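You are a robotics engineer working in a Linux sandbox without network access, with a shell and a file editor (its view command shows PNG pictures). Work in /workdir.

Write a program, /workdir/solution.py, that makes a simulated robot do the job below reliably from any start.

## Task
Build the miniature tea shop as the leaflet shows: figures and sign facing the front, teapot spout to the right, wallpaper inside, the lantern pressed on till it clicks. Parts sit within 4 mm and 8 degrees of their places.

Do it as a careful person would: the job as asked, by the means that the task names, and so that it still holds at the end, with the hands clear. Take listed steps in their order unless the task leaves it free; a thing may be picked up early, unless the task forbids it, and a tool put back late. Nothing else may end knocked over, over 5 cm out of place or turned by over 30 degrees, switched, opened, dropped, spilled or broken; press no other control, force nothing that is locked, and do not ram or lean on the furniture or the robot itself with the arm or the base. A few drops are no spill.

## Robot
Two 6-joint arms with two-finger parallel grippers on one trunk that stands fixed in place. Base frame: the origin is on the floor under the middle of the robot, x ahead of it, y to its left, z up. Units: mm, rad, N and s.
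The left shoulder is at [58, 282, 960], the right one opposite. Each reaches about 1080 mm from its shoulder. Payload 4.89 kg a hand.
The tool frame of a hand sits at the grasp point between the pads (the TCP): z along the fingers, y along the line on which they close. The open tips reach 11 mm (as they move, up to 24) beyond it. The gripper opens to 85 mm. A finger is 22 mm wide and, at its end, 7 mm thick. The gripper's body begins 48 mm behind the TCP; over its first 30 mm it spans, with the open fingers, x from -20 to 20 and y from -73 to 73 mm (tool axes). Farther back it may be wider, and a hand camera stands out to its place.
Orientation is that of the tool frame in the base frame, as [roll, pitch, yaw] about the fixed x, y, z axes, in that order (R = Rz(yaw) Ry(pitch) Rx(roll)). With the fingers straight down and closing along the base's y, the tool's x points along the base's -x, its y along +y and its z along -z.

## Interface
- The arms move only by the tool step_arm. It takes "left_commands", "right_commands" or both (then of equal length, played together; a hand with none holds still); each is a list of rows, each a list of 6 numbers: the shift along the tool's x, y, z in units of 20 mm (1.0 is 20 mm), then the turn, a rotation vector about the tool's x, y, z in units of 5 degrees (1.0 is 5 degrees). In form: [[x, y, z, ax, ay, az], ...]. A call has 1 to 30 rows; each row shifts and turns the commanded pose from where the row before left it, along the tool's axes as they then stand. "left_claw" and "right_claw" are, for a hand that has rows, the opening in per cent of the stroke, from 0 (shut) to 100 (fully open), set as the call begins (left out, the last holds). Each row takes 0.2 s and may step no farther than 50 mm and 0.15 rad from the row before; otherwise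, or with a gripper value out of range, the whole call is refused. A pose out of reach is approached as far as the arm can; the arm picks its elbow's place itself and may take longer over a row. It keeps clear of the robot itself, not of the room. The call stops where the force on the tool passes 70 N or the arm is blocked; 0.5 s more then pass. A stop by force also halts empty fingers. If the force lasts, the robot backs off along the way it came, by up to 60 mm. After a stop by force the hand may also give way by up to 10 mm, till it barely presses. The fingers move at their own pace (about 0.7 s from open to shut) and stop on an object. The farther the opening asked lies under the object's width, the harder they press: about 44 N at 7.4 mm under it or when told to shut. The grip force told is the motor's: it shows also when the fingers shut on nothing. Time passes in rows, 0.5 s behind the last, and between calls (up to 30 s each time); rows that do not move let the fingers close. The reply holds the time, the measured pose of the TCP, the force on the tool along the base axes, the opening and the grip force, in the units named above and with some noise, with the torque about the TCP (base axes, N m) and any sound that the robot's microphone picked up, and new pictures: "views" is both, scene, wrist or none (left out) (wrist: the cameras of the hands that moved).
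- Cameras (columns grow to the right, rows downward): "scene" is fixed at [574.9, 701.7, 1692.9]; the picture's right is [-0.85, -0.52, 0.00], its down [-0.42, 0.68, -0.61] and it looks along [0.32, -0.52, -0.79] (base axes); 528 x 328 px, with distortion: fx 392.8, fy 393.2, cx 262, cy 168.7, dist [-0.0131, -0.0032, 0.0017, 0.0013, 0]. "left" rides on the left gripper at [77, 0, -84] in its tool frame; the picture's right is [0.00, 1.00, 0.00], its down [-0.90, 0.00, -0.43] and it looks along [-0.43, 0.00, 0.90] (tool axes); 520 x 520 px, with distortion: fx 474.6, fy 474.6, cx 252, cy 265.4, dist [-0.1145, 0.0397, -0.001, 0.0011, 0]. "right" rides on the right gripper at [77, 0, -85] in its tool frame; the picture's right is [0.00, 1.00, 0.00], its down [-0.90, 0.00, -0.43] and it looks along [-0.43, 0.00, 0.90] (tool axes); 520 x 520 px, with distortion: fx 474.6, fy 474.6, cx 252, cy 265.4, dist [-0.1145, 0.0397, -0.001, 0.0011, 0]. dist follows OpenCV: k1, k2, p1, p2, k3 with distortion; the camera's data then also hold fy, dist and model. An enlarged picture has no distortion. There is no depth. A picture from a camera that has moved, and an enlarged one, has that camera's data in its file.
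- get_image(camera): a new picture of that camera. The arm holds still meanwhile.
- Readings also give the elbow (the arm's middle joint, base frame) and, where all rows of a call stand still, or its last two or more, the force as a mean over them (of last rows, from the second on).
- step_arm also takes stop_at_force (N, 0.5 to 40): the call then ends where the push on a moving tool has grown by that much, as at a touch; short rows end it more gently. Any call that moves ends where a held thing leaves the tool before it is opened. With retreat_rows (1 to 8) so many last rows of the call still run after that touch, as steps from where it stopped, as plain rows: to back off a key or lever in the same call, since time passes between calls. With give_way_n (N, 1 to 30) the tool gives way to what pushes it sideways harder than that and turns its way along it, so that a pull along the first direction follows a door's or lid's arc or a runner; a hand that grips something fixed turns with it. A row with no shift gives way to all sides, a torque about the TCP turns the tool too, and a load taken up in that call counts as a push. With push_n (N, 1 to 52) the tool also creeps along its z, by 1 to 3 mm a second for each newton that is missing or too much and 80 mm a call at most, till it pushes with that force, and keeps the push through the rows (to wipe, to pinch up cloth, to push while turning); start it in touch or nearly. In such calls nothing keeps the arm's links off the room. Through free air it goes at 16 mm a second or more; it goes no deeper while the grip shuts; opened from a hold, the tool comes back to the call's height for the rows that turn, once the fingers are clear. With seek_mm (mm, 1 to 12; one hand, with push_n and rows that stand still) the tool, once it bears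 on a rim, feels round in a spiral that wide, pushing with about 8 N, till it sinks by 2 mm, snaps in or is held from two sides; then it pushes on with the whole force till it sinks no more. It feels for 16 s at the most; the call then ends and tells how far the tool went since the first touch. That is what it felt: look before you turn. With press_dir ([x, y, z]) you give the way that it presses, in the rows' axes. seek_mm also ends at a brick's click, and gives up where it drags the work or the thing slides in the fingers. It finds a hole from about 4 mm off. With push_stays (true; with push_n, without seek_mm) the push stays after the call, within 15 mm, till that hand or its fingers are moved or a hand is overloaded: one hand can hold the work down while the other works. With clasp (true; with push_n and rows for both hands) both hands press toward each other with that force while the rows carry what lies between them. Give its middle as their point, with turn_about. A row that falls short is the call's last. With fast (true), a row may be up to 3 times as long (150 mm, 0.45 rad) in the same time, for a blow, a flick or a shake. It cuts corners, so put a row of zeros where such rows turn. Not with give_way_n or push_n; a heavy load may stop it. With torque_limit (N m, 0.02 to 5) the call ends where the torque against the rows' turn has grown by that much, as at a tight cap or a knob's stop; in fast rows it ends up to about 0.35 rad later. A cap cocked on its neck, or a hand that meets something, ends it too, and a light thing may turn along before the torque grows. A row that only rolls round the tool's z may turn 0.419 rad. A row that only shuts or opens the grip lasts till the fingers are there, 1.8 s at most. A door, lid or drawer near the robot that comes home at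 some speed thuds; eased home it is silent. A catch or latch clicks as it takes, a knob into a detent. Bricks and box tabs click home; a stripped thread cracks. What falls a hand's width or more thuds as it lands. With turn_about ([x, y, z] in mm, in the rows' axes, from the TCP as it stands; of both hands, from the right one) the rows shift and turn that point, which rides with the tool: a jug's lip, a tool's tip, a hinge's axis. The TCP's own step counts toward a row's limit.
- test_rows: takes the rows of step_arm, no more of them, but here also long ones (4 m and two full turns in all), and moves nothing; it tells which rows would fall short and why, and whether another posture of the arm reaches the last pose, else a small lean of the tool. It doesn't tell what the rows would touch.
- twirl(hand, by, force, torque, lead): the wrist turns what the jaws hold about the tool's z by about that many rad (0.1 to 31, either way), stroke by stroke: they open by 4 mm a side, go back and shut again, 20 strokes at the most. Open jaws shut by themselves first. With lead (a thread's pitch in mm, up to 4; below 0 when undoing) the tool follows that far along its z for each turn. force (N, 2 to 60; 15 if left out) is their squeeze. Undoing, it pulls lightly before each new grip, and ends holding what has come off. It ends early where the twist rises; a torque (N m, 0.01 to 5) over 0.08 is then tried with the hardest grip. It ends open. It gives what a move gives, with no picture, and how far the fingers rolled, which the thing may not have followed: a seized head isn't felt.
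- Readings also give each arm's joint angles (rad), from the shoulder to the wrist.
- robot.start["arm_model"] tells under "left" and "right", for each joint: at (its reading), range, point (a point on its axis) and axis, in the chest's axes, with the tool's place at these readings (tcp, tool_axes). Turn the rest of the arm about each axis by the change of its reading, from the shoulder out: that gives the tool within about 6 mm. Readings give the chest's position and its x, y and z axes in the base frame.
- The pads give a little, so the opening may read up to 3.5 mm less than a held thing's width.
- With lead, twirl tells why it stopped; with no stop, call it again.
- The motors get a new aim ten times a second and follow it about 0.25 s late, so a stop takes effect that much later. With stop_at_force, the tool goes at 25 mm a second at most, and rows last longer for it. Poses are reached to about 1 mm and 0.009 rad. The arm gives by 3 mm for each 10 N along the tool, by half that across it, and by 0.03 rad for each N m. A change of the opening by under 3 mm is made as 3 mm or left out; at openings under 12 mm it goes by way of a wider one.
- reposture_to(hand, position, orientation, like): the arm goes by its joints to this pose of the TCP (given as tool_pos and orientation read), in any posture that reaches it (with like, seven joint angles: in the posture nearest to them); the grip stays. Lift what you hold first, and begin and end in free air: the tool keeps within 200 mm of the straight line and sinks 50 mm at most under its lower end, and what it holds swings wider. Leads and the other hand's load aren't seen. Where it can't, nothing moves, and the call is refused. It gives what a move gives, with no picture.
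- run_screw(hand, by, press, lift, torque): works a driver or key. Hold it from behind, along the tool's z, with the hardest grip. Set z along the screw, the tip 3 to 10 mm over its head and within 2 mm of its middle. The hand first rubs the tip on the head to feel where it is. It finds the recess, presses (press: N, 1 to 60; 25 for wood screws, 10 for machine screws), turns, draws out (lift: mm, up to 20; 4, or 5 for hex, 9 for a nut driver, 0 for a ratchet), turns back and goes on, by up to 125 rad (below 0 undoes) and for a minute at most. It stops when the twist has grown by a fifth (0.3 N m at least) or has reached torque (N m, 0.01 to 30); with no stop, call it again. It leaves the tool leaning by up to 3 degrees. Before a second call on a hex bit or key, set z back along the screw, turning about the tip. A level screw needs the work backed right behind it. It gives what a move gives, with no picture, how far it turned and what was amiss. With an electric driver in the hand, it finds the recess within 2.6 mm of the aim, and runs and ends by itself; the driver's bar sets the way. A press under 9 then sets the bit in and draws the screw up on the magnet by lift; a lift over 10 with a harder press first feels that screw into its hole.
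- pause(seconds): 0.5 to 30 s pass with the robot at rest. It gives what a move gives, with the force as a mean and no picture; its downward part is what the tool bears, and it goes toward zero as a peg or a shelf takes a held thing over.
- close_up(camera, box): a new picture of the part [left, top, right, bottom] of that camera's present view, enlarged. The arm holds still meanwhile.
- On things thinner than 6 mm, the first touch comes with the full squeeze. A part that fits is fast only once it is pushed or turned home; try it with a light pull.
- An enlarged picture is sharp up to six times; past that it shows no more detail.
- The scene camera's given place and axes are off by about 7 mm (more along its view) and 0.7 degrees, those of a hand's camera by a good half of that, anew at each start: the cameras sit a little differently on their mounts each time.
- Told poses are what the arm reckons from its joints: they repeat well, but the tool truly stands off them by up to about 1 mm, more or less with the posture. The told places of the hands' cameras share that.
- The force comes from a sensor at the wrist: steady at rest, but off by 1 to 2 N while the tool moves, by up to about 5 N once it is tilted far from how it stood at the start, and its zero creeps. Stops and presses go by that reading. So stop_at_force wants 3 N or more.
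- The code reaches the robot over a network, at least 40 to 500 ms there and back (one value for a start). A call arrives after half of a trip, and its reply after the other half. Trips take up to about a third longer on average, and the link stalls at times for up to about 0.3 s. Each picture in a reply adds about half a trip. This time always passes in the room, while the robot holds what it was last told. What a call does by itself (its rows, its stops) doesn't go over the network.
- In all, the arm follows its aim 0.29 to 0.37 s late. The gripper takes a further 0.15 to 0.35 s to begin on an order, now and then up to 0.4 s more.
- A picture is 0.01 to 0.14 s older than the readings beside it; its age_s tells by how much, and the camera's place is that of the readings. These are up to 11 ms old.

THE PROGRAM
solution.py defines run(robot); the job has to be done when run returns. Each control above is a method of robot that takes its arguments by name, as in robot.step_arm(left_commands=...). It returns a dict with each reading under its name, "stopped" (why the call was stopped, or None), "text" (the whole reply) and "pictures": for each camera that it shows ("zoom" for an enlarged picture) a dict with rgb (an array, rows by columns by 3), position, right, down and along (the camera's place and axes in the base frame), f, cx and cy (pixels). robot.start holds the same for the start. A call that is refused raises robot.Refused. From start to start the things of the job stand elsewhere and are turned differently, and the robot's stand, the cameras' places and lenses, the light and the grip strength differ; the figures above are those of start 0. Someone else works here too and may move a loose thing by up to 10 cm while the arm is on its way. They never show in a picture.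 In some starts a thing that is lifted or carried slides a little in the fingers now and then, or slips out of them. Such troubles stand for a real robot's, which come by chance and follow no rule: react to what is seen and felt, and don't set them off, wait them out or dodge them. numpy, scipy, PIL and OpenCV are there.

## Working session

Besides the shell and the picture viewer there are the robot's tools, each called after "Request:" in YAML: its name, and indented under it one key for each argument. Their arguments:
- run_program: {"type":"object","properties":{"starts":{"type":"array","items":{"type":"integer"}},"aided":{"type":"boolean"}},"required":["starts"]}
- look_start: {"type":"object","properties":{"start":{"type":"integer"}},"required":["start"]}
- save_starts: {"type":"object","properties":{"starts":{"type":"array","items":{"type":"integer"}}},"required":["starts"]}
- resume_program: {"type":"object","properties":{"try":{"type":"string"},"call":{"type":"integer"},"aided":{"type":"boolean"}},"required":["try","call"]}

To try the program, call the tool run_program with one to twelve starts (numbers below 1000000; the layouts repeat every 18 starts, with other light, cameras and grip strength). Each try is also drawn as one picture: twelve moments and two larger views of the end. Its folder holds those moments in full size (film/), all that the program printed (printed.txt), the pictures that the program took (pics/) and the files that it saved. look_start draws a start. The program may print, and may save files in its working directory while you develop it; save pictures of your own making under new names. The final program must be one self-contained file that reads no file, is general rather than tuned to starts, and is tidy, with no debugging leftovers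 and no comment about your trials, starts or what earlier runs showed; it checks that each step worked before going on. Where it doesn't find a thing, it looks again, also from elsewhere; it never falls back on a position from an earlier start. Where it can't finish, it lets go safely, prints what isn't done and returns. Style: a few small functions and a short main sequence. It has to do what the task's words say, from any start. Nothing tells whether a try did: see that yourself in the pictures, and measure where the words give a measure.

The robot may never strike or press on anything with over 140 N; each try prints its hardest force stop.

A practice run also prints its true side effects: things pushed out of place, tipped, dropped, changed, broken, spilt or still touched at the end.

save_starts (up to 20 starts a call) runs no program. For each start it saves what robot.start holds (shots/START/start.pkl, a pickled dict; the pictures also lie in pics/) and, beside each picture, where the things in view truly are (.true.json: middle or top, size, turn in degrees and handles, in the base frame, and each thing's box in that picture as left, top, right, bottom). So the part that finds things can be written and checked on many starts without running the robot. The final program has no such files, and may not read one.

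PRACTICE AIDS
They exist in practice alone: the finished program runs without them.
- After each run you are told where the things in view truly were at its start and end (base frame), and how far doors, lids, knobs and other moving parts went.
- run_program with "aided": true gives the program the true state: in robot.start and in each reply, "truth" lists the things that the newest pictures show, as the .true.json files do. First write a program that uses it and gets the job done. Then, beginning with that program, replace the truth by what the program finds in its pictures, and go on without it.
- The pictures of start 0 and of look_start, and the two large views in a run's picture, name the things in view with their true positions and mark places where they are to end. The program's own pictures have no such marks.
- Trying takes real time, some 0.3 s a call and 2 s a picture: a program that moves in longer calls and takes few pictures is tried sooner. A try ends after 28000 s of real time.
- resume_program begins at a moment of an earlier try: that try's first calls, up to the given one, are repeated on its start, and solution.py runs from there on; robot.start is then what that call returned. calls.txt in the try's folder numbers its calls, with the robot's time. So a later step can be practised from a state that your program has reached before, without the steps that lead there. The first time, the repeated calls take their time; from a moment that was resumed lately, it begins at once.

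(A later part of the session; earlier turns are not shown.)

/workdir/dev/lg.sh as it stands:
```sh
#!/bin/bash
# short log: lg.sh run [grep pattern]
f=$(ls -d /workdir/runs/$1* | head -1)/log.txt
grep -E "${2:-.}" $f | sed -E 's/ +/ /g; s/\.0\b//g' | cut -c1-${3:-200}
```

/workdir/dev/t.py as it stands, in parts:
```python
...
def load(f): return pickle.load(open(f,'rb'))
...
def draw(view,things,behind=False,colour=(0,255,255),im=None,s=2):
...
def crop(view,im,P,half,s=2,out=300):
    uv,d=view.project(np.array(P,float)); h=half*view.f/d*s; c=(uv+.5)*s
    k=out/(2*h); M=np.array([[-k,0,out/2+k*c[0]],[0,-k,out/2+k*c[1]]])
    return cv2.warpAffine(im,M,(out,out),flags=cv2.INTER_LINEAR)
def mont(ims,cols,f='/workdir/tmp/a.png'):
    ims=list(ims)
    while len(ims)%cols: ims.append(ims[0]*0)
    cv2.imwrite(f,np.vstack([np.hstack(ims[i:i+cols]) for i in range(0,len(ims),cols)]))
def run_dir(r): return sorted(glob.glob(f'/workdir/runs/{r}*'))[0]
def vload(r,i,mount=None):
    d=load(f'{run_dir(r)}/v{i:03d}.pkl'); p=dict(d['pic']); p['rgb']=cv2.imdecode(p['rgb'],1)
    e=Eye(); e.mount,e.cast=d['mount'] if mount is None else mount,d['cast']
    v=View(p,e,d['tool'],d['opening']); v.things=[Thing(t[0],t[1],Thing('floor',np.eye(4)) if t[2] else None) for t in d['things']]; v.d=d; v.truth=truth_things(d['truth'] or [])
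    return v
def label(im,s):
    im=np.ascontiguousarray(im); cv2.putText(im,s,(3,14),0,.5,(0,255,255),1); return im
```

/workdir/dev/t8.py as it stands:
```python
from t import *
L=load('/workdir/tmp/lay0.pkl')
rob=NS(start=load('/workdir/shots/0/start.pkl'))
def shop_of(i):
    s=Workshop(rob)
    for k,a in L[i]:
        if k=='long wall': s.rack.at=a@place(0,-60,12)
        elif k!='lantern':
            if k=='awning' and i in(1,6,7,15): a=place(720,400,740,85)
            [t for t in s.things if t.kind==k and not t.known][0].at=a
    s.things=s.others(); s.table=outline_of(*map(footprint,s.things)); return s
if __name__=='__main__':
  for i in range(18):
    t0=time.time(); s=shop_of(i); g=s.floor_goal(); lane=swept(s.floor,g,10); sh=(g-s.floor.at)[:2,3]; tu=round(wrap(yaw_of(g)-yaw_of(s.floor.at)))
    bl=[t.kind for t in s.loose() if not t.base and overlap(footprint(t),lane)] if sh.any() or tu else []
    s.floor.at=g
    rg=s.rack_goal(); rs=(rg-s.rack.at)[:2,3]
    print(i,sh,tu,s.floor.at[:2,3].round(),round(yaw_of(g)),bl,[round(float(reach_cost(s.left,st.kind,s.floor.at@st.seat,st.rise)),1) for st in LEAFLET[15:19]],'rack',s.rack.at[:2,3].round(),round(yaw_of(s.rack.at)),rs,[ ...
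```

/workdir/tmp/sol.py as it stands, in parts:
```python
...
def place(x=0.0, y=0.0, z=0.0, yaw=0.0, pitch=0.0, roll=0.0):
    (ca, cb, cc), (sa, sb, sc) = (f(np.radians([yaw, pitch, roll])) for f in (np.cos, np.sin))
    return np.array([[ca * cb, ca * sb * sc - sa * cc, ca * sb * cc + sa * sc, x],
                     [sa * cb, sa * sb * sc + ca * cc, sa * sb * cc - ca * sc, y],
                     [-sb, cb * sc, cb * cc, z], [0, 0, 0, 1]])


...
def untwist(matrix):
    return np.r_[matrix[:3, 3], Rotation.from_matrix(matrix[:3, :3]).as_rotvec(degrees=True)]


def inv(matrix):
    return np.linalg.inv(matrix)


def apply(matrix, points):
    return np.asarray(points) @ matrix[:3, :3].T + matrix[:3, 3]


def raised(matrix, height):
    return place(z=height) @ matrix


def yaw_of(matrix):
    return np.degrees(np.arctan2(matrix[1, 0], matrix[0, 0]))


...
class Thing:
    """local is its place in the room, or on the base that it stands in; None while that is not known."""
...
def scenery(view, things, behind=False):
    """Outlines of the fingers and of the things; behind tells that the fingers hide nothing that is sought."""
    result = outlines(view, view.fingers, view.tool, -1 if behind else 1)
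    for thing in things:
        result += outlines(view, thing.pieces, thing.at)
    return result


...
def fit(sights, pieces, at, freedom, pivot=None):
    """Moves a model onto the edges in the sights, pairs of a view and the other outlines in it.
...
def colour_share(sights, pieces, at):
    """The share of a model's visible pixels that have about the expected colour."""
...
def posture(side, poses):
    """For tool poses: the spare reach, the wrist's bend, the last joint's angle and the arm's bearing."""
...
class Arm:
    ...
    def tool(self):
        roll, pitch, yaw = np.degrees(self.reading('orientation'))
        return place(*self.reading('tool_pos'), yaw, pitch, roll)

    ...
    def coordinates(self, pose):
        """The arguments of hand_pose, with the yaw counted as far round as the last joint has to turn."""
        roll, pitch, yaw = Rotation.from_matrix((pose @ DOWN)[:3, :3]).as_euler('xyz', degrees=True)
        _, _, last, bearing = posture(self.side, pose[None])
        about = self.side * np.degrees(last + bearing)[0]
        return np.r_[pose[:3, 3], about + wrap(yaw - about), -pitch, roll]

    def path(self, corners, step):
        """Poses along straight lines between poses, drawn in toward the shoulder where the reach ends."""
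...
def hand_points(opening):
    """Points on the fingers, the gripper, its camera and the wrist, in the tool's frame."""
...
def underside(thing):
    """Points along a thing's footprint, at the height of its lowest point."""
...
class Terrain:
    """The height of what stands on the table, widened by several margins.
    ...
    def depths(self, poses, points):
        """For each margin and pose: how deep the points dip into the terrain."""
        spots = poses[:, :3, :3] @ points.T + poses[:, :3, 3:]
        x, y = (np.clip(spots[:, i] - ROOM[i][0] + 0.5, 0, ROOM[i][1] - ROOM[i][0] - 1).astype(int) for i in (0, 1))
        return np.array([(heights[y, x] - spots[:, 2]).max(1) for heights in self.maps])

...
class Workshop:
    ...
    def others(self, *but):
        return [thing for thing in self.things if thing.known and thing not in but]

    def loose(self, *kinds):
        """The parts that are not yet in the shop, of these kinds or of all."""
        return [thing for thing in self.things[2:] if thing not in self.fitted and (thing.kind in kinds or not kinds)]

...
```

View /workdir/tmp/a.png

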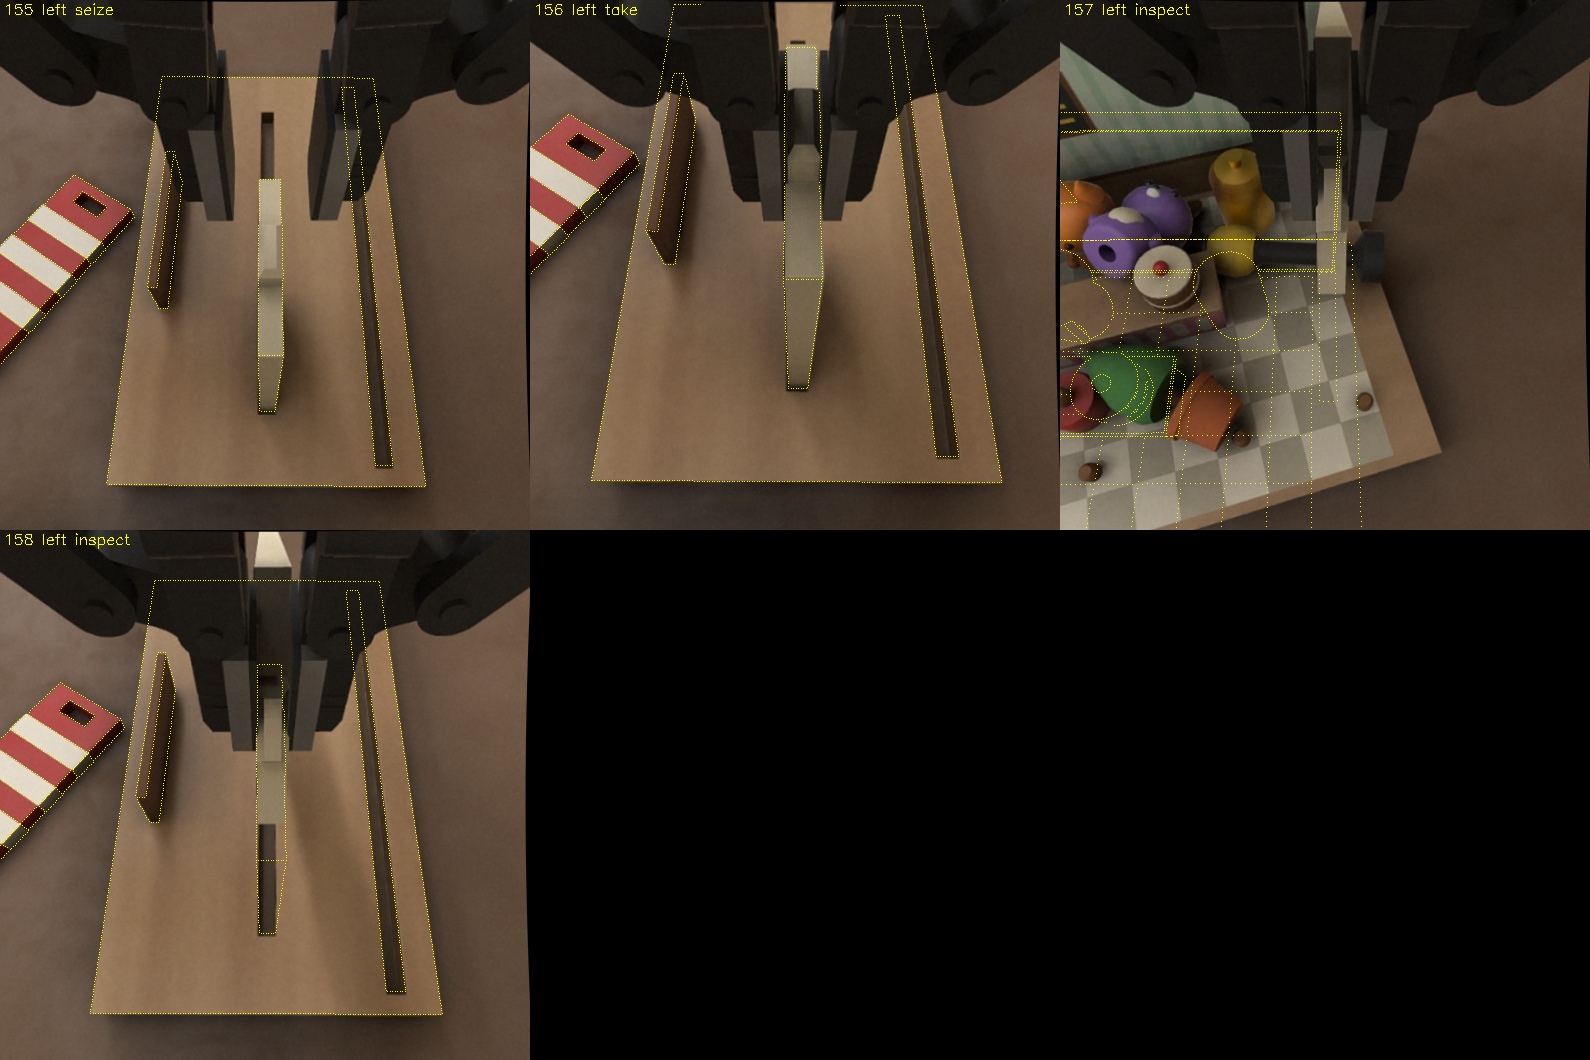

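```bash
cd /workdir/dev && cat > t13.py <<'E'
from t import *
import t8
def restore(run,name):
    s=Workshop(t8.rob); c=load(f'{run_dir(run)}/ck_{name}.pkl')
    for t,(k,local,base) in zip(s.things,c['things']): t.local,t.base=local,None if base is None else s.things[base]
    s.fitted,s.table=[s.things[i] for i in c['fitted']],c['table']
    for a,e in zip(s.arms,c['eyes']): a.eye.mount,a.eye.cast=e
    return s
if __name__=='__main__':
    s=restore('019_start54',17); th=s.loose('short wall')[0]; arm=s.left
    t156=vload('019_start54',156).tool; goal=vload('019_start54',157).tool
    held=inv(t156)@th.at; arm.aim=raised(t156,60)
    pts=np.vstack([hand_points(8),apply(inv(arm.aim),underside(Thing(th.kind,arm.aim@held)))])
    level=max(arm.aim[2,3],goal[2,3]); ends=[raised(p,level-p[2,3]) for p in (arm.aim,goal)]
    dip=Terrain(s.others(th),True).depths(arm.path(ends,8),pts)[-1].max(); print(dip)
    ends=[raised(p,max(0,dip+15)) for p in ends]
    P=arm.path([arm.aim,ends[0],ends[0],ends[1],ends[1],goal],35)
    d=Terrain(s.others(th)).depths(P,pts)
    for p,x,r in zip(P,d.T,np.array(posture(1,P)).T): print(arm.coordinates(p),x[[0,3]],r)
E
python t13.py; cd ..; python - <<'E'
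import cv2,numpy as np
a=[cv2.imread(f'/workdir/runs/019_start54/film/{n}.png') for n in ('10_1354s','11_1543s')]; print(a[0].shape)
cv2.imwrite('/workdir/tmp/a.png',cv2.resize(a[1][a[1].shape[0]//3:,a[1].shape[1]//4:a[1].shape[1]*7//8],None,fx=2.5,fy=2.5,interpolation=cv2.INTER_CUBIC))
E
```

```text
74.0199046716998
[875.8  367.4  970.27  78.93  -0.11   0.03] [-77.67 -77.67] [66.64  1.    1.28  0.1 ]
[875.8  367.4  999.95  78.93  -0.11   0.03] [-107.35 -107.35] [56.14  1.    1.28  0.1 ]
[ 875.8   367.4  1029.62   78.93   -0.11    0.03] [-137.02 -137.02] [44.65  1.    1.28  0.1 ]
[ 875.8   367.4  1029.62   78.93   -0.11    0.03] [-137.02 -137.02] [44.65  1.    1.28  0.1 ]
[ 867.98  340.36 1029.62   71.97   -0.11    0.02] [-137.01 -137.01] [49.85  1.    1.19  0.07]
[ 860.17  313.32 1029.62   65.     -0.1     0.01] [-137.02 -137.01] [54.17  1.    1.1   0.03]
[ 852.35  286.28 1029.62   58.04   -0.09    0.01] [-15. -15.] [57.61  1.    1.01  0.  ]
[ 844.54  259.25 1029.62   51.07   -0.08   -0.  ] [-25.02 -15.01] [60.15  1.    0.93 -0.03]
[ 836.72  232.21 1029.62   44.11   -0.07   -0.01] [-25.04 -25.02] [61.79  1.    0.84 -0.07]
[ 828.91  205.17 1029.62   37.14   -0.06   -0.02] [-25.05 -25.03] [62.51  1.    0.75 -0.1 ]
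[ 821.09  178.13 1029.62   30.18   -0.05   -0.03] [-25.05 -25.03] [62.32  1.    0.67 -0.14]
[ 813.28  151.09 1029.62   23.21   -0.04   -0.04] [-25.06 -25.04] [61.21  1.    0.58 -0.17]
[ 805.46  124.05 1029.62   16.25   -0.04   -0.05] [-25.06 -25.04] [59.19  1.    0.49 -0.21]
[ 797.65   97.02 1029.62    9.29   -0.03   -0.06] [-25.07 -25.04] [56.27  1.    0.41 -0.25]
[ 789.83   69.98 1029.62    2.32   -0.02   -0.07] [-25.07 -25.06] [52.44  1.    0.32 -0.28]
[ 782.02   42.94 1029.62   -4.64   -0.01   -0.08] [-25.08 -25.06] [47.72  1.    0.23 -0.32]
[ 774.2    15.9  1029.62  -11.61   -0.     -0.09] [-136.94  -25.06] [42.13  1.    0.15 -0.35]
[ 774.2    15.9  1029.62  -11.61   -0.     -0.09] [-136.94  -25.06] [42.13  1.    0.15 -0.35]
[ 774.2    15.9  1000.81  -11.61   -0.     -0.09] [-108.14    3.74] [53.25  1.    0.15 -0.35]
[774.2   15.9  972.01 -11.61  -0.    -0.09] [-79.33  32.55] [63.45  1.    0.15 -0.35]
[774.2   15.9  943.2  -11.61  -0.    -0.09] [-50.53  61.35] [72.66  1.    0.15 -0.35]
[774.2   15.9  914.4  -11.61  -0.    -0.09] [-21.72  90.16] [80.86  1.    0.15 -0.35]
(400, 640, 3)
```

View /workdir/tmp/a.png

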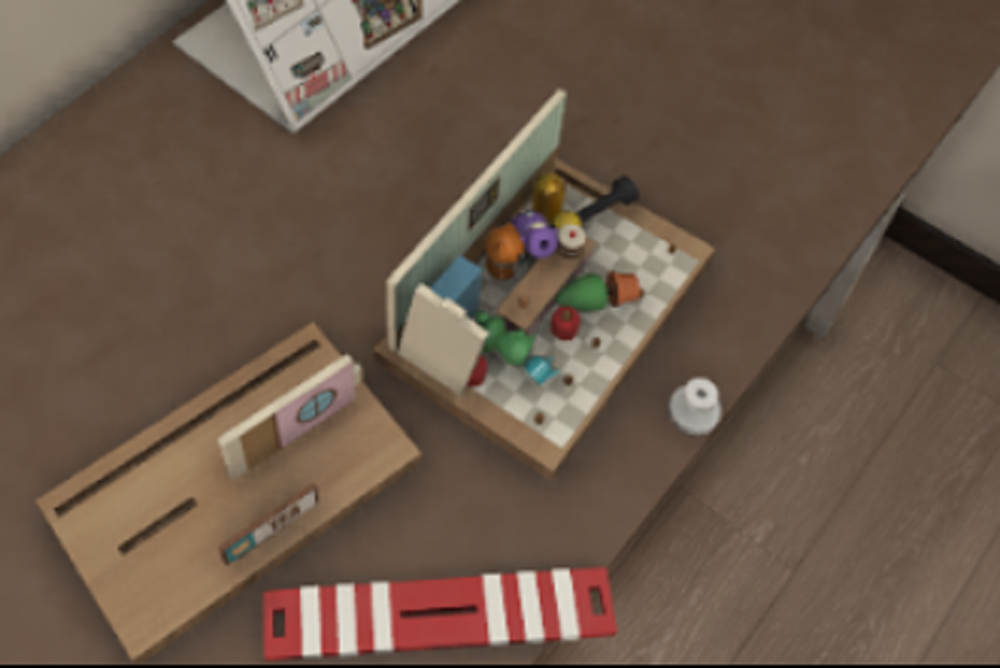

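```bash
cd /workdir && for r in 54 57; do bash dev/lg.sh 019_start$r . 170 | sed -n '/install dresser/,/install counter/p' | grep -v '~'; done
```

```text
[157|412] install dresser
[157|412] study dresser(1076.1,-376.8,740,6.1)
[160|425] pic v043 right views_of
[162|432] pic v044 right views_of
[164|438] pic v045 right views_of
[164|438] relay_plan dresser(1075.3,-377.4,740,6) dresser = Plan(1.5 right w24 yaw0 tilt35 x-1 ->(674.7,-31.5,740,6))
[164|438] seize dresser(1075.3,-377.4,740,6) Plan(1.5 right w24 yaw0 tilt35 x-1 ->(674.7,-31.5,740,6))
[166|446] pic v046 right seize
[166|446] refit dresser(1075.4,-377.7,740,6) m0.92 d[ 0.1 -0.3 0. ]
[173|456] pic v047 right take
[181|473] lowered dresser True [0.3 0.6 0.1 0.3 0. 0.4]
[185|478] pic v048 right confirm
[185|478] refit dresser(673.9,-29.6,740,7.1) m0.91 d[-0.6 2. 1.2]
[185|478] sits dresser True [-0.6 2. 0. -0. -0. 1.2] m0.91
[185|478] placed dresser true-meant [ -1.7 1.5 -0.5 -179. 0. ]
[185|478] seize dresser(673.9,-29.6,740,7.1) Plan(0 left w52 yaw90 tilt0 x-0 ->(827.6,213.7,762,-101.3))
[188|493] pic v049 left seize
[188|493] refit dresser(673.7,-28.9,740,7.7) m0.52 d[-0.2 0.7 0.5]
[192|499] pic v050 left take
[196|508] pic v051 left inspect
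[196|508] inspect floor [ 0.2 0.3 0.5 -0. 0. 0. ] 1.00 still [ 0.1 -0.2 0.4 0.7 -0.1 0.1] [0.58] true [ -0.5 -0.5 -0.6 -179.7 0. ]
[198|514] lowered dresser True [ 0.4 0.4 -0.5 0. -0. 0.1]
[202|518] pic v052 left confirm
[202|518] refit dresser(827.8,213.4,762,-100.8) m0.55 d[0.1 0. 0.6]
[202|518] sits dresser True [0.1 0. 0. 0. 0. 0.6] m0.55
[202|518] sits dresser True [0.1 0. 0. 0. 0. 0.6] m0.55
[202|518] placed dresser true-meant [ -0.8 -0.5 -0.5 -179.7 0. ]
[202|518] checkpoint 3
[202|518] install counter
[168|418] install dresser
[168|418] study dresser(1084.5,-310.6,740,114.9)
[172|432] pic v047 right views_of
[174|439] pic v048 right views_of
[176|446] pic v049 right views_of
[176|446] relay_plan dresser(1084.4,-311.6,740,114.8) dresser = Plan(2 right w52 yaw-90 tilt35 x-0 ->(680.9,-54.7,740,114.8))
[176|446] seize dresser(1084.4,-311.6,740,114.8) Plan(2 right w52 yaw-90 tilt35 x-0 ->(680.9,-54.7,740,114.8))
[178|453] pic v050 right seize
[178|453] refit dresser(1084.5,-312.3,740,114.9) m0.40 d[-0.6 0.1 0.1]
[183|461] pic v051 right take
[191|477] lowered dresser True [ 0. -0.4 4.2 -0.4 -0. -0.1]
[195|482] pic v052 right confirm
[195|482] refit dresser(681.7,-54.8,740,115.5) m0.39 d[-0.4 -0.7 0.7]
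[195|482] sits dresser True [-0.4 -0.7 0. -0. -0. 0.7] m0.39
[195|482] placed dresser true-meant [ 1.1 -0.3 -0.5 -179.8 0. ]
[195|482] seize dresser(681.7,-54.8,740,115.5) Plan(0 left w52 yaw90 tilt0 x-0 ->(883.3,182.3,762,-90.7))
[199|497] pic v053 left seize
[199|497] refit dresser(682.5,-54.6,740,115.8) m0.51 d[-0.2 -0.8 0.2]
[205|505] pic v054 left take
[209|515] pic v055 left inspect
[209|515] inspect floor [-0. 0.3 0.2 -0. -0. 0. ] 0.95 still [-0.3 -0.1 -0.2 0.2 -0. 0. ] [0.16] true [ 0.6 0.5 -10.7 179.7 0. ]
[212|536] lowered dresser False [-3.9 -1.1 10.6 -0.8 0.1 0.1]
[214|538] pic v056 left inspect
[216|546] pic v057 right views_of
[218|548] pic v058 right views_of
[219|554] inspect floor [-3.8 1. 0. -0. -0.1 0.6] 0.95 SLID [-0.1 -2.7 -3.2 -3.2 -0. 0.1] aside [ -0.2 2. -11.4 1. 0. 0. ] [0.19, 0.91, 0.9, 0.41] true [ 0.3 0.2 0.7 179.
[224|562] lowered dresser True [ 0. -0.1 -0.7 -0.3 0.1 -0. ]
[228|567] pic v059 left confirm
[228|567] refit dresser(883.4,187.1,762,-90) m0.54 d[-0.6 -0.4 0.1]
[228|567] sits dresser True [-0.6 -0.4 0. 0. -0. 0.1] m0.54
[228|567] sits dresser True [-0.6 -0.4 0. 0. -0. 0.1] m0.54
[228|567] placed dresser true-meant [ 0.2 0.4 -0.5 -179.9 0. ]
[228|567] checkpoint 3
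[228|567] install counter
```

```bash
cd /workdir/dev && cat > t14.py <<'E'
from t import *
ims=[]
for r,ix in (('019_start54',(43,44,45,48,49,52)),('019_start57',(47,48,49,52,54,55))):
    for i in ix:
        v=vload(r,i); th=[t for t in v.things if t.kind=='dresser'][0]
        if i==55: th.at=v.tool@inv(vload(r,54).tool)@th.at
        ms=[]
        for turn in (0,180):
            sights=[(v,scenery(v,[t for t in v.things if t is not th]))]
            at,share,n=fit(sights,th.pieces,th.at@place(yaw=turn),(4,4,0,0,0,6)); ms.append(f'{share:.2f}*{colour_share(sights,th.pieces,at):.2f}')
        im=cv2.resize(np.clip(v.rgb,0,255).astype(np.uint8)[...,::-1],None,fx=2,fy=2)
        ims.append(label(crop(v,im,apply(th.at,(0,0,36)),60,out=260),f'{i} '+' '.join(ms)))
mont(ims,6)
E
python t14.py
```

```text
(no output)
```

View /workdir/tmp/a.png

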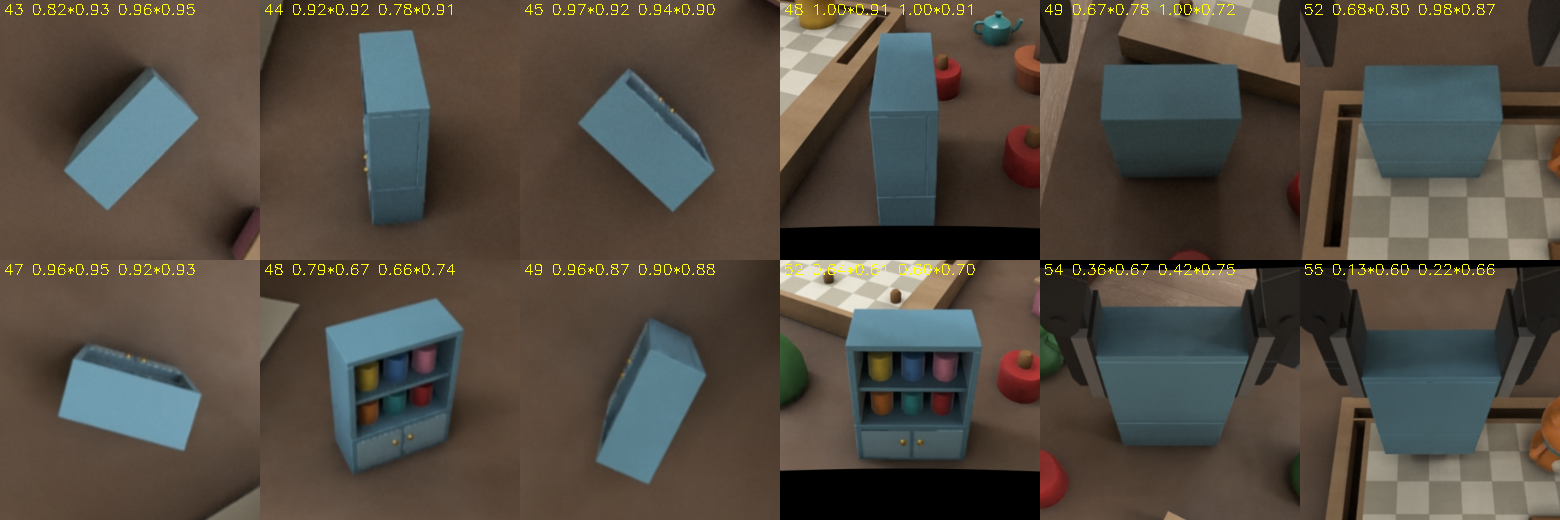

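```bash
cd /workdir && bash dev/lg.sh 019_start56 'refit' 120; bash dev/lg.sh 019_start54 . 200 | sed -n '/install frog/,/TROUBLE/p' | grep -v 'pic v'; grep -h -B7 "left the tool" runs/*/log.txt | grep -E "seize [a-z]|left the tool|claw" | sed -E 's/ +/ /g' | cut -c1-170;  grep -h "inspect [fa]" runs/019*/log.txt | grep -oE "(still|SLID|aside).*" | sed -E 's/ +/ /g' | awk '{print}' | python -c "
import sys,re
for l in sys.stdin:
    if 'true [' in l:
        n=[float(x) for x in re.findall(r'-?\d+\.?\d*',l.split('true')[1])]
        if max(map(abs,n[:3]))>2.4 or n[4]>1 or 3<abs(n[3])<170: print(l.strip())
"
```

```text
[53|182] refit floor(820.1,46.2,762,-30) m0.68 d[-0.1 -0.9 0.1]
[79|249] refit floor(823.9,36.8,762,-29.7) m0.14 d[ 8. -6.2 0.4]
[81|258] refit floor(823.3,36.1,762,-29.9) m0.31 d[-0.2 -1. -0.3]
[107|333] refit floor(823.2,36.2,762,-29.9) m0.25 d[-0.3 -1.2 -0.2]
[134|408] refit floor(823.5,36.4,762,-29.9) m0.31 d[-0.4 -0.4 -0.3]
[159|480] refit floor(823.3,36.3,762,-30) m0.30 d[-0.3 -0.7 -0.2]
[187|556] refit floor(823.4,36.3,762,-29.9) m0.26 d[-0.3 -0.2 -0.1]
[366|846] install frog
[366|846] study frog(722.3,-166.6,740,20)
[372|862] seize frog(722.1,-166.6,740,20.4) Plan(0 left w36 yaw90 tilt0 x-0 ->(721.2,266,780,-101.5))
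[376|878] refit frog(722.3,-166.5,740,20.1) m0.52 d[ 0.3 -0. -0.3]
[382|888] ~ left {'left_claw': 0} pos [721.7, -166.6, 792.6] F [-1.1, 0, 0.7] T [0.01, -0.13, 0.01] open 36.1 
[387|897] inspect floor [ 0.1 0.3 0.6 -0. 0. 0.2] 0.74 still [-0.3 1.3 0.1 2.2 -0. -0. ] [0.18] true [ -0.4 0.6 -0.2 -12.7 0. ]
[392|906] lowered frog True [-0.4 0.3 -0.8 -0.2 0.2 0.2]
[396|911] refit frog(720.9,266.9,780,-112.7) m0.60 d[ -1.1 -0.4 -11.3]
[396|911] sits frog False [ -1.1 -0.4 0. 0. 0. -11.3] m0.60
[396|911] study frog(721.1,265.7,780,-101.4)
[402|928] sits frog False [ -0.8 -0.5 -0.4 -0.1 0.3 -12.1] m0.67
[402|928] placed frog true-meant [ 0.2 -0.1 -0.3 -13.6 0. ]
[402|928] !! TROUBLE the frog does not sit right
[419|980] install frog
[419|980] seize frog(721.5,266.4,779.6,-113.8) Plan(0 left w36 yaw90 tilt0 x-0 ->(720.9,265.8,780,-101.5))
[421|987] refit frog(721.1,266.9,779.6,-113) m0.66 d[-0.3 -0.6 0.8]
[424|993] ~ left {'left_claw': 0} pos [721.6, 266.8, 832.1] F [-1, -0.3, 1] T [0.03, -0.17, 0.03] open 36.1 
[429|999] inspect floor [-0.3 0.3 0.5 -0. 0. 0.1] 0.73 still [-0.1 -0. -0.1 -0.1 -0. 0. ] [0.55] true [ 0.1 -1. 0.3 -2.4 1. ]
[434|1008] lowered frog True [ 0.1 -0.2 -0.9 -0. -0.4 0.3]
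[438|1013] refit frog(720.3,265.8,780,-101.9) m0.64 d[ 0.4 -0.7 -0.5]
[438|1013] sits frog True [ 0.4 -0.7 0. 0. 0. -0.5] m0.64
[438|1013] sits frog True [ 0.4 -0.7 0. 0. 0. -0.5] m0.64
[438|1013] placed frog true-meant [-0.7 -1.5 -0.3 -1.6 0. ]
[438|1013] checkpoint 10
[438|1013] install rabbit
[438|1013] study rabbit(676.4,-276.9,740,-68.8)
[445|1036] seize rabbit(676.6,-277.2,740,-69.5) Plan(0 right w36 yaw90 tilt0 x-0 ->(702.9,175.9,780,-101.4))
[447|1043] refit rabbit(676.7,-277.1,740,-69) m0.70 d[-0.1 0.2 0.5]
[453|1053] ~ right {'right_claw': 0} pos [676.7, -276.7, 792.8] F [-0.8, 1, -0.2] T [-0.16, -0.11, -0.02] open 36.1 
[458|1061] inspect floor [ 0.5 -0.2 0.6 -0. 0.1 -0.2] 0.87 still [ 0.5 0. -0.5 -0.1 -0.1 0. ] [0.7] true [ 0.6 -1.6 -0.8 -1.1 0. ]
[463|1070] lowered rabbit True [ 0. 0.6 -0.5 0.2 0.2 0.1]
[467|1075] refit rabbit(703,175,780,-101.4) m0.70 d[0.5 0.4 0.1]
[467|1075] sits rabbit True [0.5 0.4 0. 0. 0. 0.1] m0.70
[467|1075] sits rabbit True [0.5 0.4 0. 0. 0. 0.1] m0.70
[467|1075] placed rabbit true-meant [ 1.5 -1.3 -0.4 -0.5 0. ]
[467|1075] checkpoint 11
[467|1075] install plant pot
[467|1075] seize plant pot(760.7,-107.4,740,0) Plan(0 right w32 yaw0 tilt0 x-0 ->(685.2,109.8,762,-101.5))
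[469|1080] refit plant pot(761.1,-107.9,740,0) m0.70 d[ 0.3 -0.5 0. ]
[475|1089] ~ right {'right_claw': 0} pos [761.3, -107.9, 776.3] F [-1.3, 0.9, 2] T [-0.18, -0.09, -0.02] open 31.7 
[480|1098] inspect floor [ 0. -0. 0. 0. 0. 0.] 0.80 still [ 0.1 0. -0.1 0.1 0. -0. ] [0.65] true [-0.3 0.2 -0.3 0. 0. ]
[483|1104] lowered plant pot True [ 0.5 -0.1 -0.2 -0. -0.2 0.1]
[487|1110] refit plant pot(684.9,109.8,762,-101.5) m0.73 d[ 0. -0.3 0. ]
[487|1110] sits plant pot True [ 0. -0.3 0. 0. 0. 0. ] m0.73
[487|1110] sits plant pot True [ 0. -0.3 0. 0. 0. 0. ] m0.73
[487|1110] placed plant pot true-meant [-0.2 -0.7 -0.5 0. 0. ]
[487|1110] checkpoint 12
[487|1110] install lamp post
[487|1110] seize lamp post(780.6,-331.6,740,0) Plan(0 right w17 yaw0 tilt0 x-0 ->(673.2,50.9,762,-101.5))
[489|1115] refit lamp post(780.3,-332,740,0) m0.42 d[-0.4 -0.5 0. ]
[495|1125] ~ right {'right_claw': 0} pos [779.8, -331.8, 819.9] F [-1, 0, 0.1] T [0.01, -0.11, -0.02] open 17.6 
[500|1134] inspect floor [-0.2 -0.3 0.4 0. 0. -0. ] 0.97 still [ 0.1 -0.4 -0.5 -0.1 0.2 -0. ] [0.62] true [-0.3 -0.3 -0.1 -0. 0. ]
[503|1140] lowered lamp post True [-0.3 0. -0.3 0.1 -0.2 -0. ]
[507|1145] refit lamp post(672.9,51.6,762,-101.5) m0.47 d[-0.4 -0.2 0. ]
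[507|1145] sits lamp post True [-0.4 -0.2 0. 0. 0. 0. ] m0.47
[507|1145] sits lamp post True [-0.4 -0.2 0. 0. 0. 0. ] m0.47
[507|1145] placed lamp post true-meant [-0. -0.1 -0.5 0. 0. ]
[507|1145] checkpoint 13
[507|1145] install bush
[507|1145] seize bush(970.1,-136.4,740,0) Plan(0.4 right w34 yaw160 tilt-20 x-2 ->(685,109.9,793,98.5))
[510|1157] refit bush(970.1,-136.9,740,0) m0.86 d[-0. -0.5 0. ]
[516|1166] ~ right {'right_claw': 0} pos [967.6, -136, 768.1] F [-0.2, -0.6, 1.1] T [0.1, 0, 0.02] open 33.7 
[522|1181] inspect floor [-0. 0.3 0.5 0. 0. -0. ] 0.96 still [ 0.5 -0.3 -0.1 -0.1 -0.2 -0. ] [0.93] true [0.3 0.3 0.1 0. 0. ]
[525|1187] lowered bush True [-0.1 -0.4 -0.5 -0.1 -0.1 -0.1]
[529|1192] refit bush(686,110.4,793,98.5) m0.84 d[ 0.3 -0.8 -0. ]
[529|1192] sits bush True [ 0.3 -0.8 0. 0. 0. -0. ] m0.84
[529|1192] sits bush True [ 0.3 -0.8 0. 0. 0. -0. ] m0.84
[529|1192] placed bush true-meant [0.8 0.1 0. 0. 0. ]
[529|1192] checkpoint 14
[529|1192] install lantern
[529|1192] seize lantern(824.9,-231.2,740,0) Plan(0 right w28 yaw0 tilt0 x-0 ->(673.3,51.1,829,-101.5))
[531|1198] refit lantern(824.9,-231.6,740,0) m0.68 d[-0. -0.4 0. ]
[537|1207] ~ right {'right_claw': 0} pos [824.8, -231.3, 767.5] F [0.1, 1.4, 0.1] T [-0.19, 0.02, -0.02] open 27.5 
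[542|1216] inspect floor [-0.2 -0.2 0.2 -0. 0.1 -0. ] 0.96 still [-0.2 -0.3 -0.6 -0. 0.5 -0. ] [0.82] true None
[545|1222] lowered lantern True [-0.5 0.1 0.2 0.1 -0.1 0.1]
[549|1227] refit lantern(673.1,51.6,829,-101.5) m0.71 d[-0.3 -0.1 0. ]
[549|1227] sits lantern True [-0.3 -0.1 0. 0. 0. 0. ] m0.71
[549|1227] sits lantern True [-0.3 -0.1 0. 0. 0. 0. ] m0.71
[549|1227] placed lantern true-meant None
[549|1227] press_lantern
[550|1233] ~ right {'right_claw': 0} pos [672.4, 51.8, 911.6] F [0.3, 0.2, -0.7] T [-0.03, 0.07, -0.01] open 0 
[551|1236] ~ right {'stop_at_force': 5} pos [672.4, 51.9, 880.4] F [0, 0.5, 0.7] T [-0.09, 0.02, -0.02] open 0 stopped in row 13 (right hand): touch
[552|1238] ~ right {'push_n': 15} pos [673.2, 52.3, 879.8] F [-0.7, 0.1, 15.4] T [-0.11, 0.13, -0.01] open 0 
[553|1240] ~ right {'push_n': 25} pos [673.6, 52.6, 878.7] F [-1.9, -0.5, 25] T [-0.16, 0.19, -0.01] open 0 heard: snap
[554|1242] take_stock
[570|1287] rack_goal = (886.7,434,762,-102.8)
[570|1287] slide rack(946.7,449,762,-102.8) sign(888,462.4,750,-103.1) (886.7,434,762,-102.8)
[570|1287] seize sign(888,462.4,750,-103.1) Plan(0 left w5 yaw0 tilt0 x-0 ->(828,447.4,750,-103.1))
[572|1296] refit sign(887.8,461.9,750,-102.9) m0.25 d[ 0.6 -0.1 0.2]
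[577|1304] ~ left {'left_claw': 0} pos [887.7, 462.1, 800.4] F [0.9, -0.6, 0.6] T [0.03, -0.07, 0.06] open 4.8 
[581|1316] study rack(889,433.8,762,-102.6)
[587|1331] checkpoint 15
[587|1331] install long wall
[587|1331] seize long wall(948.9,424.9,750,-101.5) Plan(0.4 left w8 yaw0 tilt-12 x-0 ->(839,131.7,748,-101.6))
[590|1343] refit long wall(948.9,424.9,750,-101.4) m0.93 d[-0. 0. 0.1]
[596|1352] ~ left {'left_claw': 0} pos [949.1, 424.5, 875.4] F [0, -0.8, 1.4] T [0.06, 0.08, -0.04] open 7.9 
[606|1376] inspect floor [ 0.5 -0.1 0.5 0. 0.1 0.2] 0.84 aside [ 0.5 -0.7 0.3 -0.2 0.2 0.2] [0.82, 0.82, 0.71] true [ 0.2 -0.7 -0.7 -0.8 0. ]
[609|1381] ~ left {'stop_at_force': 7} pos [838.7, 131.3, 883.8] F [-0.7, -3.3, 2] T [0.02, 0.12, 0.09] open 7.9 stopped in row 9 (left hand): touch
[610|1386] ~ left {'push_n': 10, 'seek_mm': 4} pos [837.7, 131.6, 873.1] F [-0.2, -1.2, 3] T [0.05, 0.02, 0.01] open 7.9 the left tool went since the first touch: [-1, 1, -10.1] | stopped in row 4 (le
[610|1386] lowered long wall True [ 0.7 -0.7 -0.4 0.3 -0.1 -0. ]
[613|1391] study long wall(838.8,131.6,748,-101.3)
[619|1405] sits long wall True [ 0.4 -0.3 -0.1 -0.3 -0. -0. ] m0.25
[619|1405] placed long wall true-meant [ 0.2 -0.6 0. -0.7 0. ]
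[619|1405] checkpoint 16
[619|1405] install short wall
[619|1405] seize short wall(903.6,504.9,750,-101.7) Plan(0 left w8 yaw0 tilt0 x-0 ->(824.3,263,748,-11.3))
[622|1417] refit short wall(904.1,504.4,750,-101.7) m0.65 d[0.4 0.6 0. ]
[628|1427] ~ left {'left_claw': 0} pos [903.9, 504.6, 881.2] F [-0.8, -0.3, 1.6] T [0.08, 0, 0.03] open 7.9 
[638|1452] inspect floor [-0.1 0.4 0.6 0. 0. -0. ] 0.91 aside [-1.1 -0.2 -6.2 -0. 0.5 0. ] [0.8, 0.88, 0.79] true None
[641|1459] lowered short wall True [ 0. -0.1 -0.3 -0. -0.1 -0.1]
[644|1464] study short wall(824.8,263,748,-11.4)
[650|1481] sits short wall True [-0. -0.6 -0. -0.3 0.1 -0. ] m0.13
[650|1481] placed short wall true-meant None
[650|1481] checkpoint 17
[650|1481] install short wall
[650|1481] seize short wall(875.7,367.9,750,-101.2) Plan(0 left w8 yaw180 tilt0 x0 ->(775.2,16,748,168.6))
[652|1486] refit short wall(875.6,367.6,750,-101.1) m0.59 d[ 0.3 -0. 0. ]
[657|1495] ~ left {'left_claw': 0} pos [875.8, 367.4, 880.6] F [-0.9, -0.9, 0.5] T [0.15, 0, -0.02] open 7.9 
[662|1504] MOVED floor(758.8,147.8,762,-101.4) [ 34.2 -25.8 -0.5 15.4 0. ]
[662|1504] MOVED urn(796,58.7,762,-101.4) [ 58. -13.7 0. 0. 0. ]
[662|1504] MOVED cat(809.8,137.5,762,-101.4) [ 36.4 -13.3 -1.3 30.4 0. ]
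[662|1504] MOVED dresser(828.1,213.4,762,-101.4) [ 5.9 -10.4 2.5 -164.6 15. ]
[662|1504] MOVED counter(764.7,146.6,762,-101.4) [ 34.3 -24.6 0. 14.4 0. ]
[662|1504] MOVED cake(757.2,109.3,793,-101.4) [ 44.8 -26.3 -3.2 0. 0. ]
[662|1504] MOVED teapot(772.2,183.9,793,-101.4) [-24.2 6.5 -32. -96.6 76. ]
[662|1504] MOVED stool(721.2,265.5,762,-101.4) [ 75.8 -36.5 -0.5 0. 0. ]
[662|1504] MOVED table(712.2,220.4,762,138.6) [-72.2 -84.4 -14. 0. 163. ]
[662|1504] MOVED stool(703.1,175.3,762,-101.4) [ 60.9 -37.3 -0.5 0. 0. ]
[662|1504] MOVED frog(721.2,265.5,780,-101.4) [ 75.1 -71.9 -29.3 166.4 84. ]
[662|1504] MOVED rabbit(703.1,175.3,780,-101.4) [139.1 -84. -23.4 -21.6 124. ]
[662|1504] MOVED plant pot(685.8,109.4,762,-101.4) [ 64.2 -24.4 -5.5 0. 83. ]
[662|1504] MOVED lamp post(674,50.6,762,-101.4) [141. -33.6 -23.5 0. 90. ]
[662|1504] MOVED bush(685.8,109.4,793,98.6) [ 83.2 1.6 -37. 0. 92. ]
[662|1504] MOVED long wall(839.2,131.6,748,-101.4) [35.8 -4.6 0. 15.4 1. ]
[664|1510] MOVED dresser(828.1,213.4,762,-101.4) [ 14.9 -10.4 -0.5 -164.6 0. ]
[664|1510] MOVED table(712.2,220.4,762,138.6) [ -79.2 -100.4 -22. 0. 180. ]
[671|1525] !! TROUBLE the floor is not where it was
[84|218] seize short wall(831.5,507.7,750.0,-74.3) Plan(0.0 left w8 yaw0 tilt0 x-0 ->(818.1,227.1,750.0,5.4))
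[90|232] ~ left {'left_claw': 0.0} pos [831.8, 507.6, 880.0] F [-0.2, -0.9, -0.1] T [0.12, -0.07, 0.0] open 7.9 
[93|234] ~ left {} pos [831.7, 507.6, 940.6] F [-0.1, -0.3, -0.8] T [0.03, -0.01, -0.01] open 0.0 stopped in row 3 (left hand): the held thing left the tool; the commande
still [ 0.1 -0.1 -0.5 -0. 0.2 -0. ] [0.73] true [-0.3 0.4 -3. 0. 0. ]
still [-0.3 1.3 0.1 2.2 -0. -0. ] [0.18] true [ -0.4 0.6 -0.2 -12.7 0. ]
still [ 0.3 0.9 -1.1 0.3 -0.1 0. ] [0.48] true [ 2.3 -0.4 -0.3 3.7 0. ]
still [-0.3 -0.1 -0.2 0.2 -0. 0. ] [0.16] true [ 0.6 0.5 -10.7 179.7 0. ]
still [-0.1 -0.2 -0.4 -0. 0.1 -0. ] [0.75] true [ 0.7 -0.4 -2.8 -0. 0. ]
still [ 0.2 0.4 -0.8 0.2 0. -0. ] [0.78] true [ 2.5 -0.3 -0.1 -0.9 0. ]
still [ 0.5 -0.1 -0.8 -0. -0.2 0. ] [0.65] true [-0.2 0.3 -3.3 0. 1. ]
```

```bash
cd /workdir && grep -l -E "slipped|left the tool" runs/*/printed.txt runs/*/log.txt; grep -h -B9 -A1 "TROUBLE.*slipped" runs/01[2-8]*/log.txt | grep -v "pic v" | sed -E 's/ +/ /g' | cut -c1-190 | head -30; bash dev/lg.sh 019_start54 'pic v' | awk -F'[][|]' '$2>=374 && $2<=390'
```

```text
runs/016_start31/log.txt
[376|878] pic v089 left seize
[383|888] pic v090 left take
[387|897] pic v091 left inspect
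```

```bash
cd /workdir && grep -iE -B6 -A1 "trouble|Traceback" runs/01[2-7]*/log.txt | grep -v "pic v" | sed -E 's/ +/ /g; s/runs.//; s/_start[0-9]+.log.txt//' | cut -c1-170 | head -40; cd dev; cat > t14.py <<'E'
from t import *
ims=[]
r='019_start54'
for i in (89,90,91):
    v=vload(r,i); th=[t for t in v.things if t.kind=='frog'][0]
    if i==91: th.at=v.tool@inv(vload(r,90).tool)@th.at
    sights=[(v,scenery(v,[t for t in v.things if t is not th],behind=i>89))]
    print(i,[t['yaw'] for t in v.d['truth'] if 'frog' in t['name']],yaw_of(th.at))
    for turn in (-20,-10,0,10):
        at,share,n=fit(sights,th.pieces,th.at@place(yaw=turn),(1.5,1.5,0,0,0,6)); print('  ',turn,untwist(inv(th.at)@at),round(share,2),n)
    ims.append(crop(v,draw(v,[th],i>89),apply(th.at,(0,0,36)),40,out=330))
mont(ims,3)
E
python t14.py
```

```text
012-[148|341] lower right (837.3,178.8,831.4,94.9) 9.00 = 0.19
012-[152|345] refit dresser(836.5,181.1,762.0,-84.9) [V] = True
012-[152|345] checkpoint 3
012-[152|345] install counter
012-[152|345] direct_plan counter(938.9,-80.6,740.0,4.7) counter = None
012:[152|345] !! TROUBLE no way to move the counter
012:[152|345] Traceback (most recent call last):
012- File "solution.py", line 1285, in run
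--
012- self.carry(thing, self.relay_plan(thing, step))
012- ~~~~~~~~~~~~~~~^^^^^^^^^^^^^
012- File "solution.py", line 1234, in g
012- try: r = f(*a, **k)
012- ~^^^^^^^^^
012- File "solution.py", line 1095, in relay_plan
012: raise Trouble(f'no way to move the {thing.kind}')
012:<run_path>.Trouble: no way to move the counter
012-
--
015-[436|842] lower left (699.0,-233.8,764.1,-96.3) 0 = 2.30
015-[440|846] refit awning(699.4,-235.5,740.0,84.5) [V] = True
015-[440|846] seize sign(792.6,424.1,750.0,-74.3) Plan(0.0 left w5 yaw0 tilt0 x-0 ->(762.6,434.1,750.0,-74.3))
015-[443|854] refit sign(792.6,424.1,750.0,-74.3) [V] = False
015:[443|854] !! TROUBLE the sign is not where it was
015:[443|854] Traceback (most recent call last):
015- File "solution.py", line 1291, in run
--
015- self.seize(handle, plan)
015- ~~~~~~~~~~^^^^^^^^^^^^^^
015- File "solution.py", line 1240, in g
015- try: r = f(*a, **k)
015- ~^^^^^^^^^
015- File "solution.py", line 1006, in seize
015: raise Trouble(f'the {thing.kind} is not where it was')
015:<run_path>.Trouble: the sign is not where it was
015-
--
016-[150|346] refit awning(830.0,101.6,876.0,-84.6) [V] = False
016-[150|346] checkpoint w3
016-[150|346] direct_plan sign(792.6,424.1,750.0,-74.3) sign = Plan(0.0 left w5 yaw0 tilt0 x-0 ->(830.0,101.6,874.0,-84.6))
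89 [19.0] 20.444151202280946
   -20 [ 0.4   0.02  0.    0.    0.   -6.95] 0.44 112
   -10 [ 0.26 -0.03  0.    0.    0.   -1.03] 0.78 201
   0 [ 0.25 -0.03  0.    0.    0.   -0.33] 0.78 203
   10 [ 0.23 -0.05  0.    0.    0.    0.51] 0.77 199
90 [19.0] 20.120930022612683
   -20 [-0.19  0.37  0.    0.    0.   -1.39] 0.46 187
   -10 [-0.19  0.43  0.    0.    0.    0.33] 0.48 194
   0 [-0.18  0.47  0.    0.    0.    0.67] 0.48 191
   10 [-0.23  0.48  0.    0.    0.    1.06] 0.49 197
91 [-114.0] -102.10172100044369
   -20 [ -0.75   0.43  -0.     0.    -0.   -11.24] 0.47 186
   -10 [ -0.75   0.46  -0.    -0.     0.   -10.56] 0.48 189
   0 [-0.82  0.48 -0.    0.    0.   -9.93] 0.48 190
   10 [-0.95  0.52 -0.   -0.    0.    4.63] 0.17 66
```

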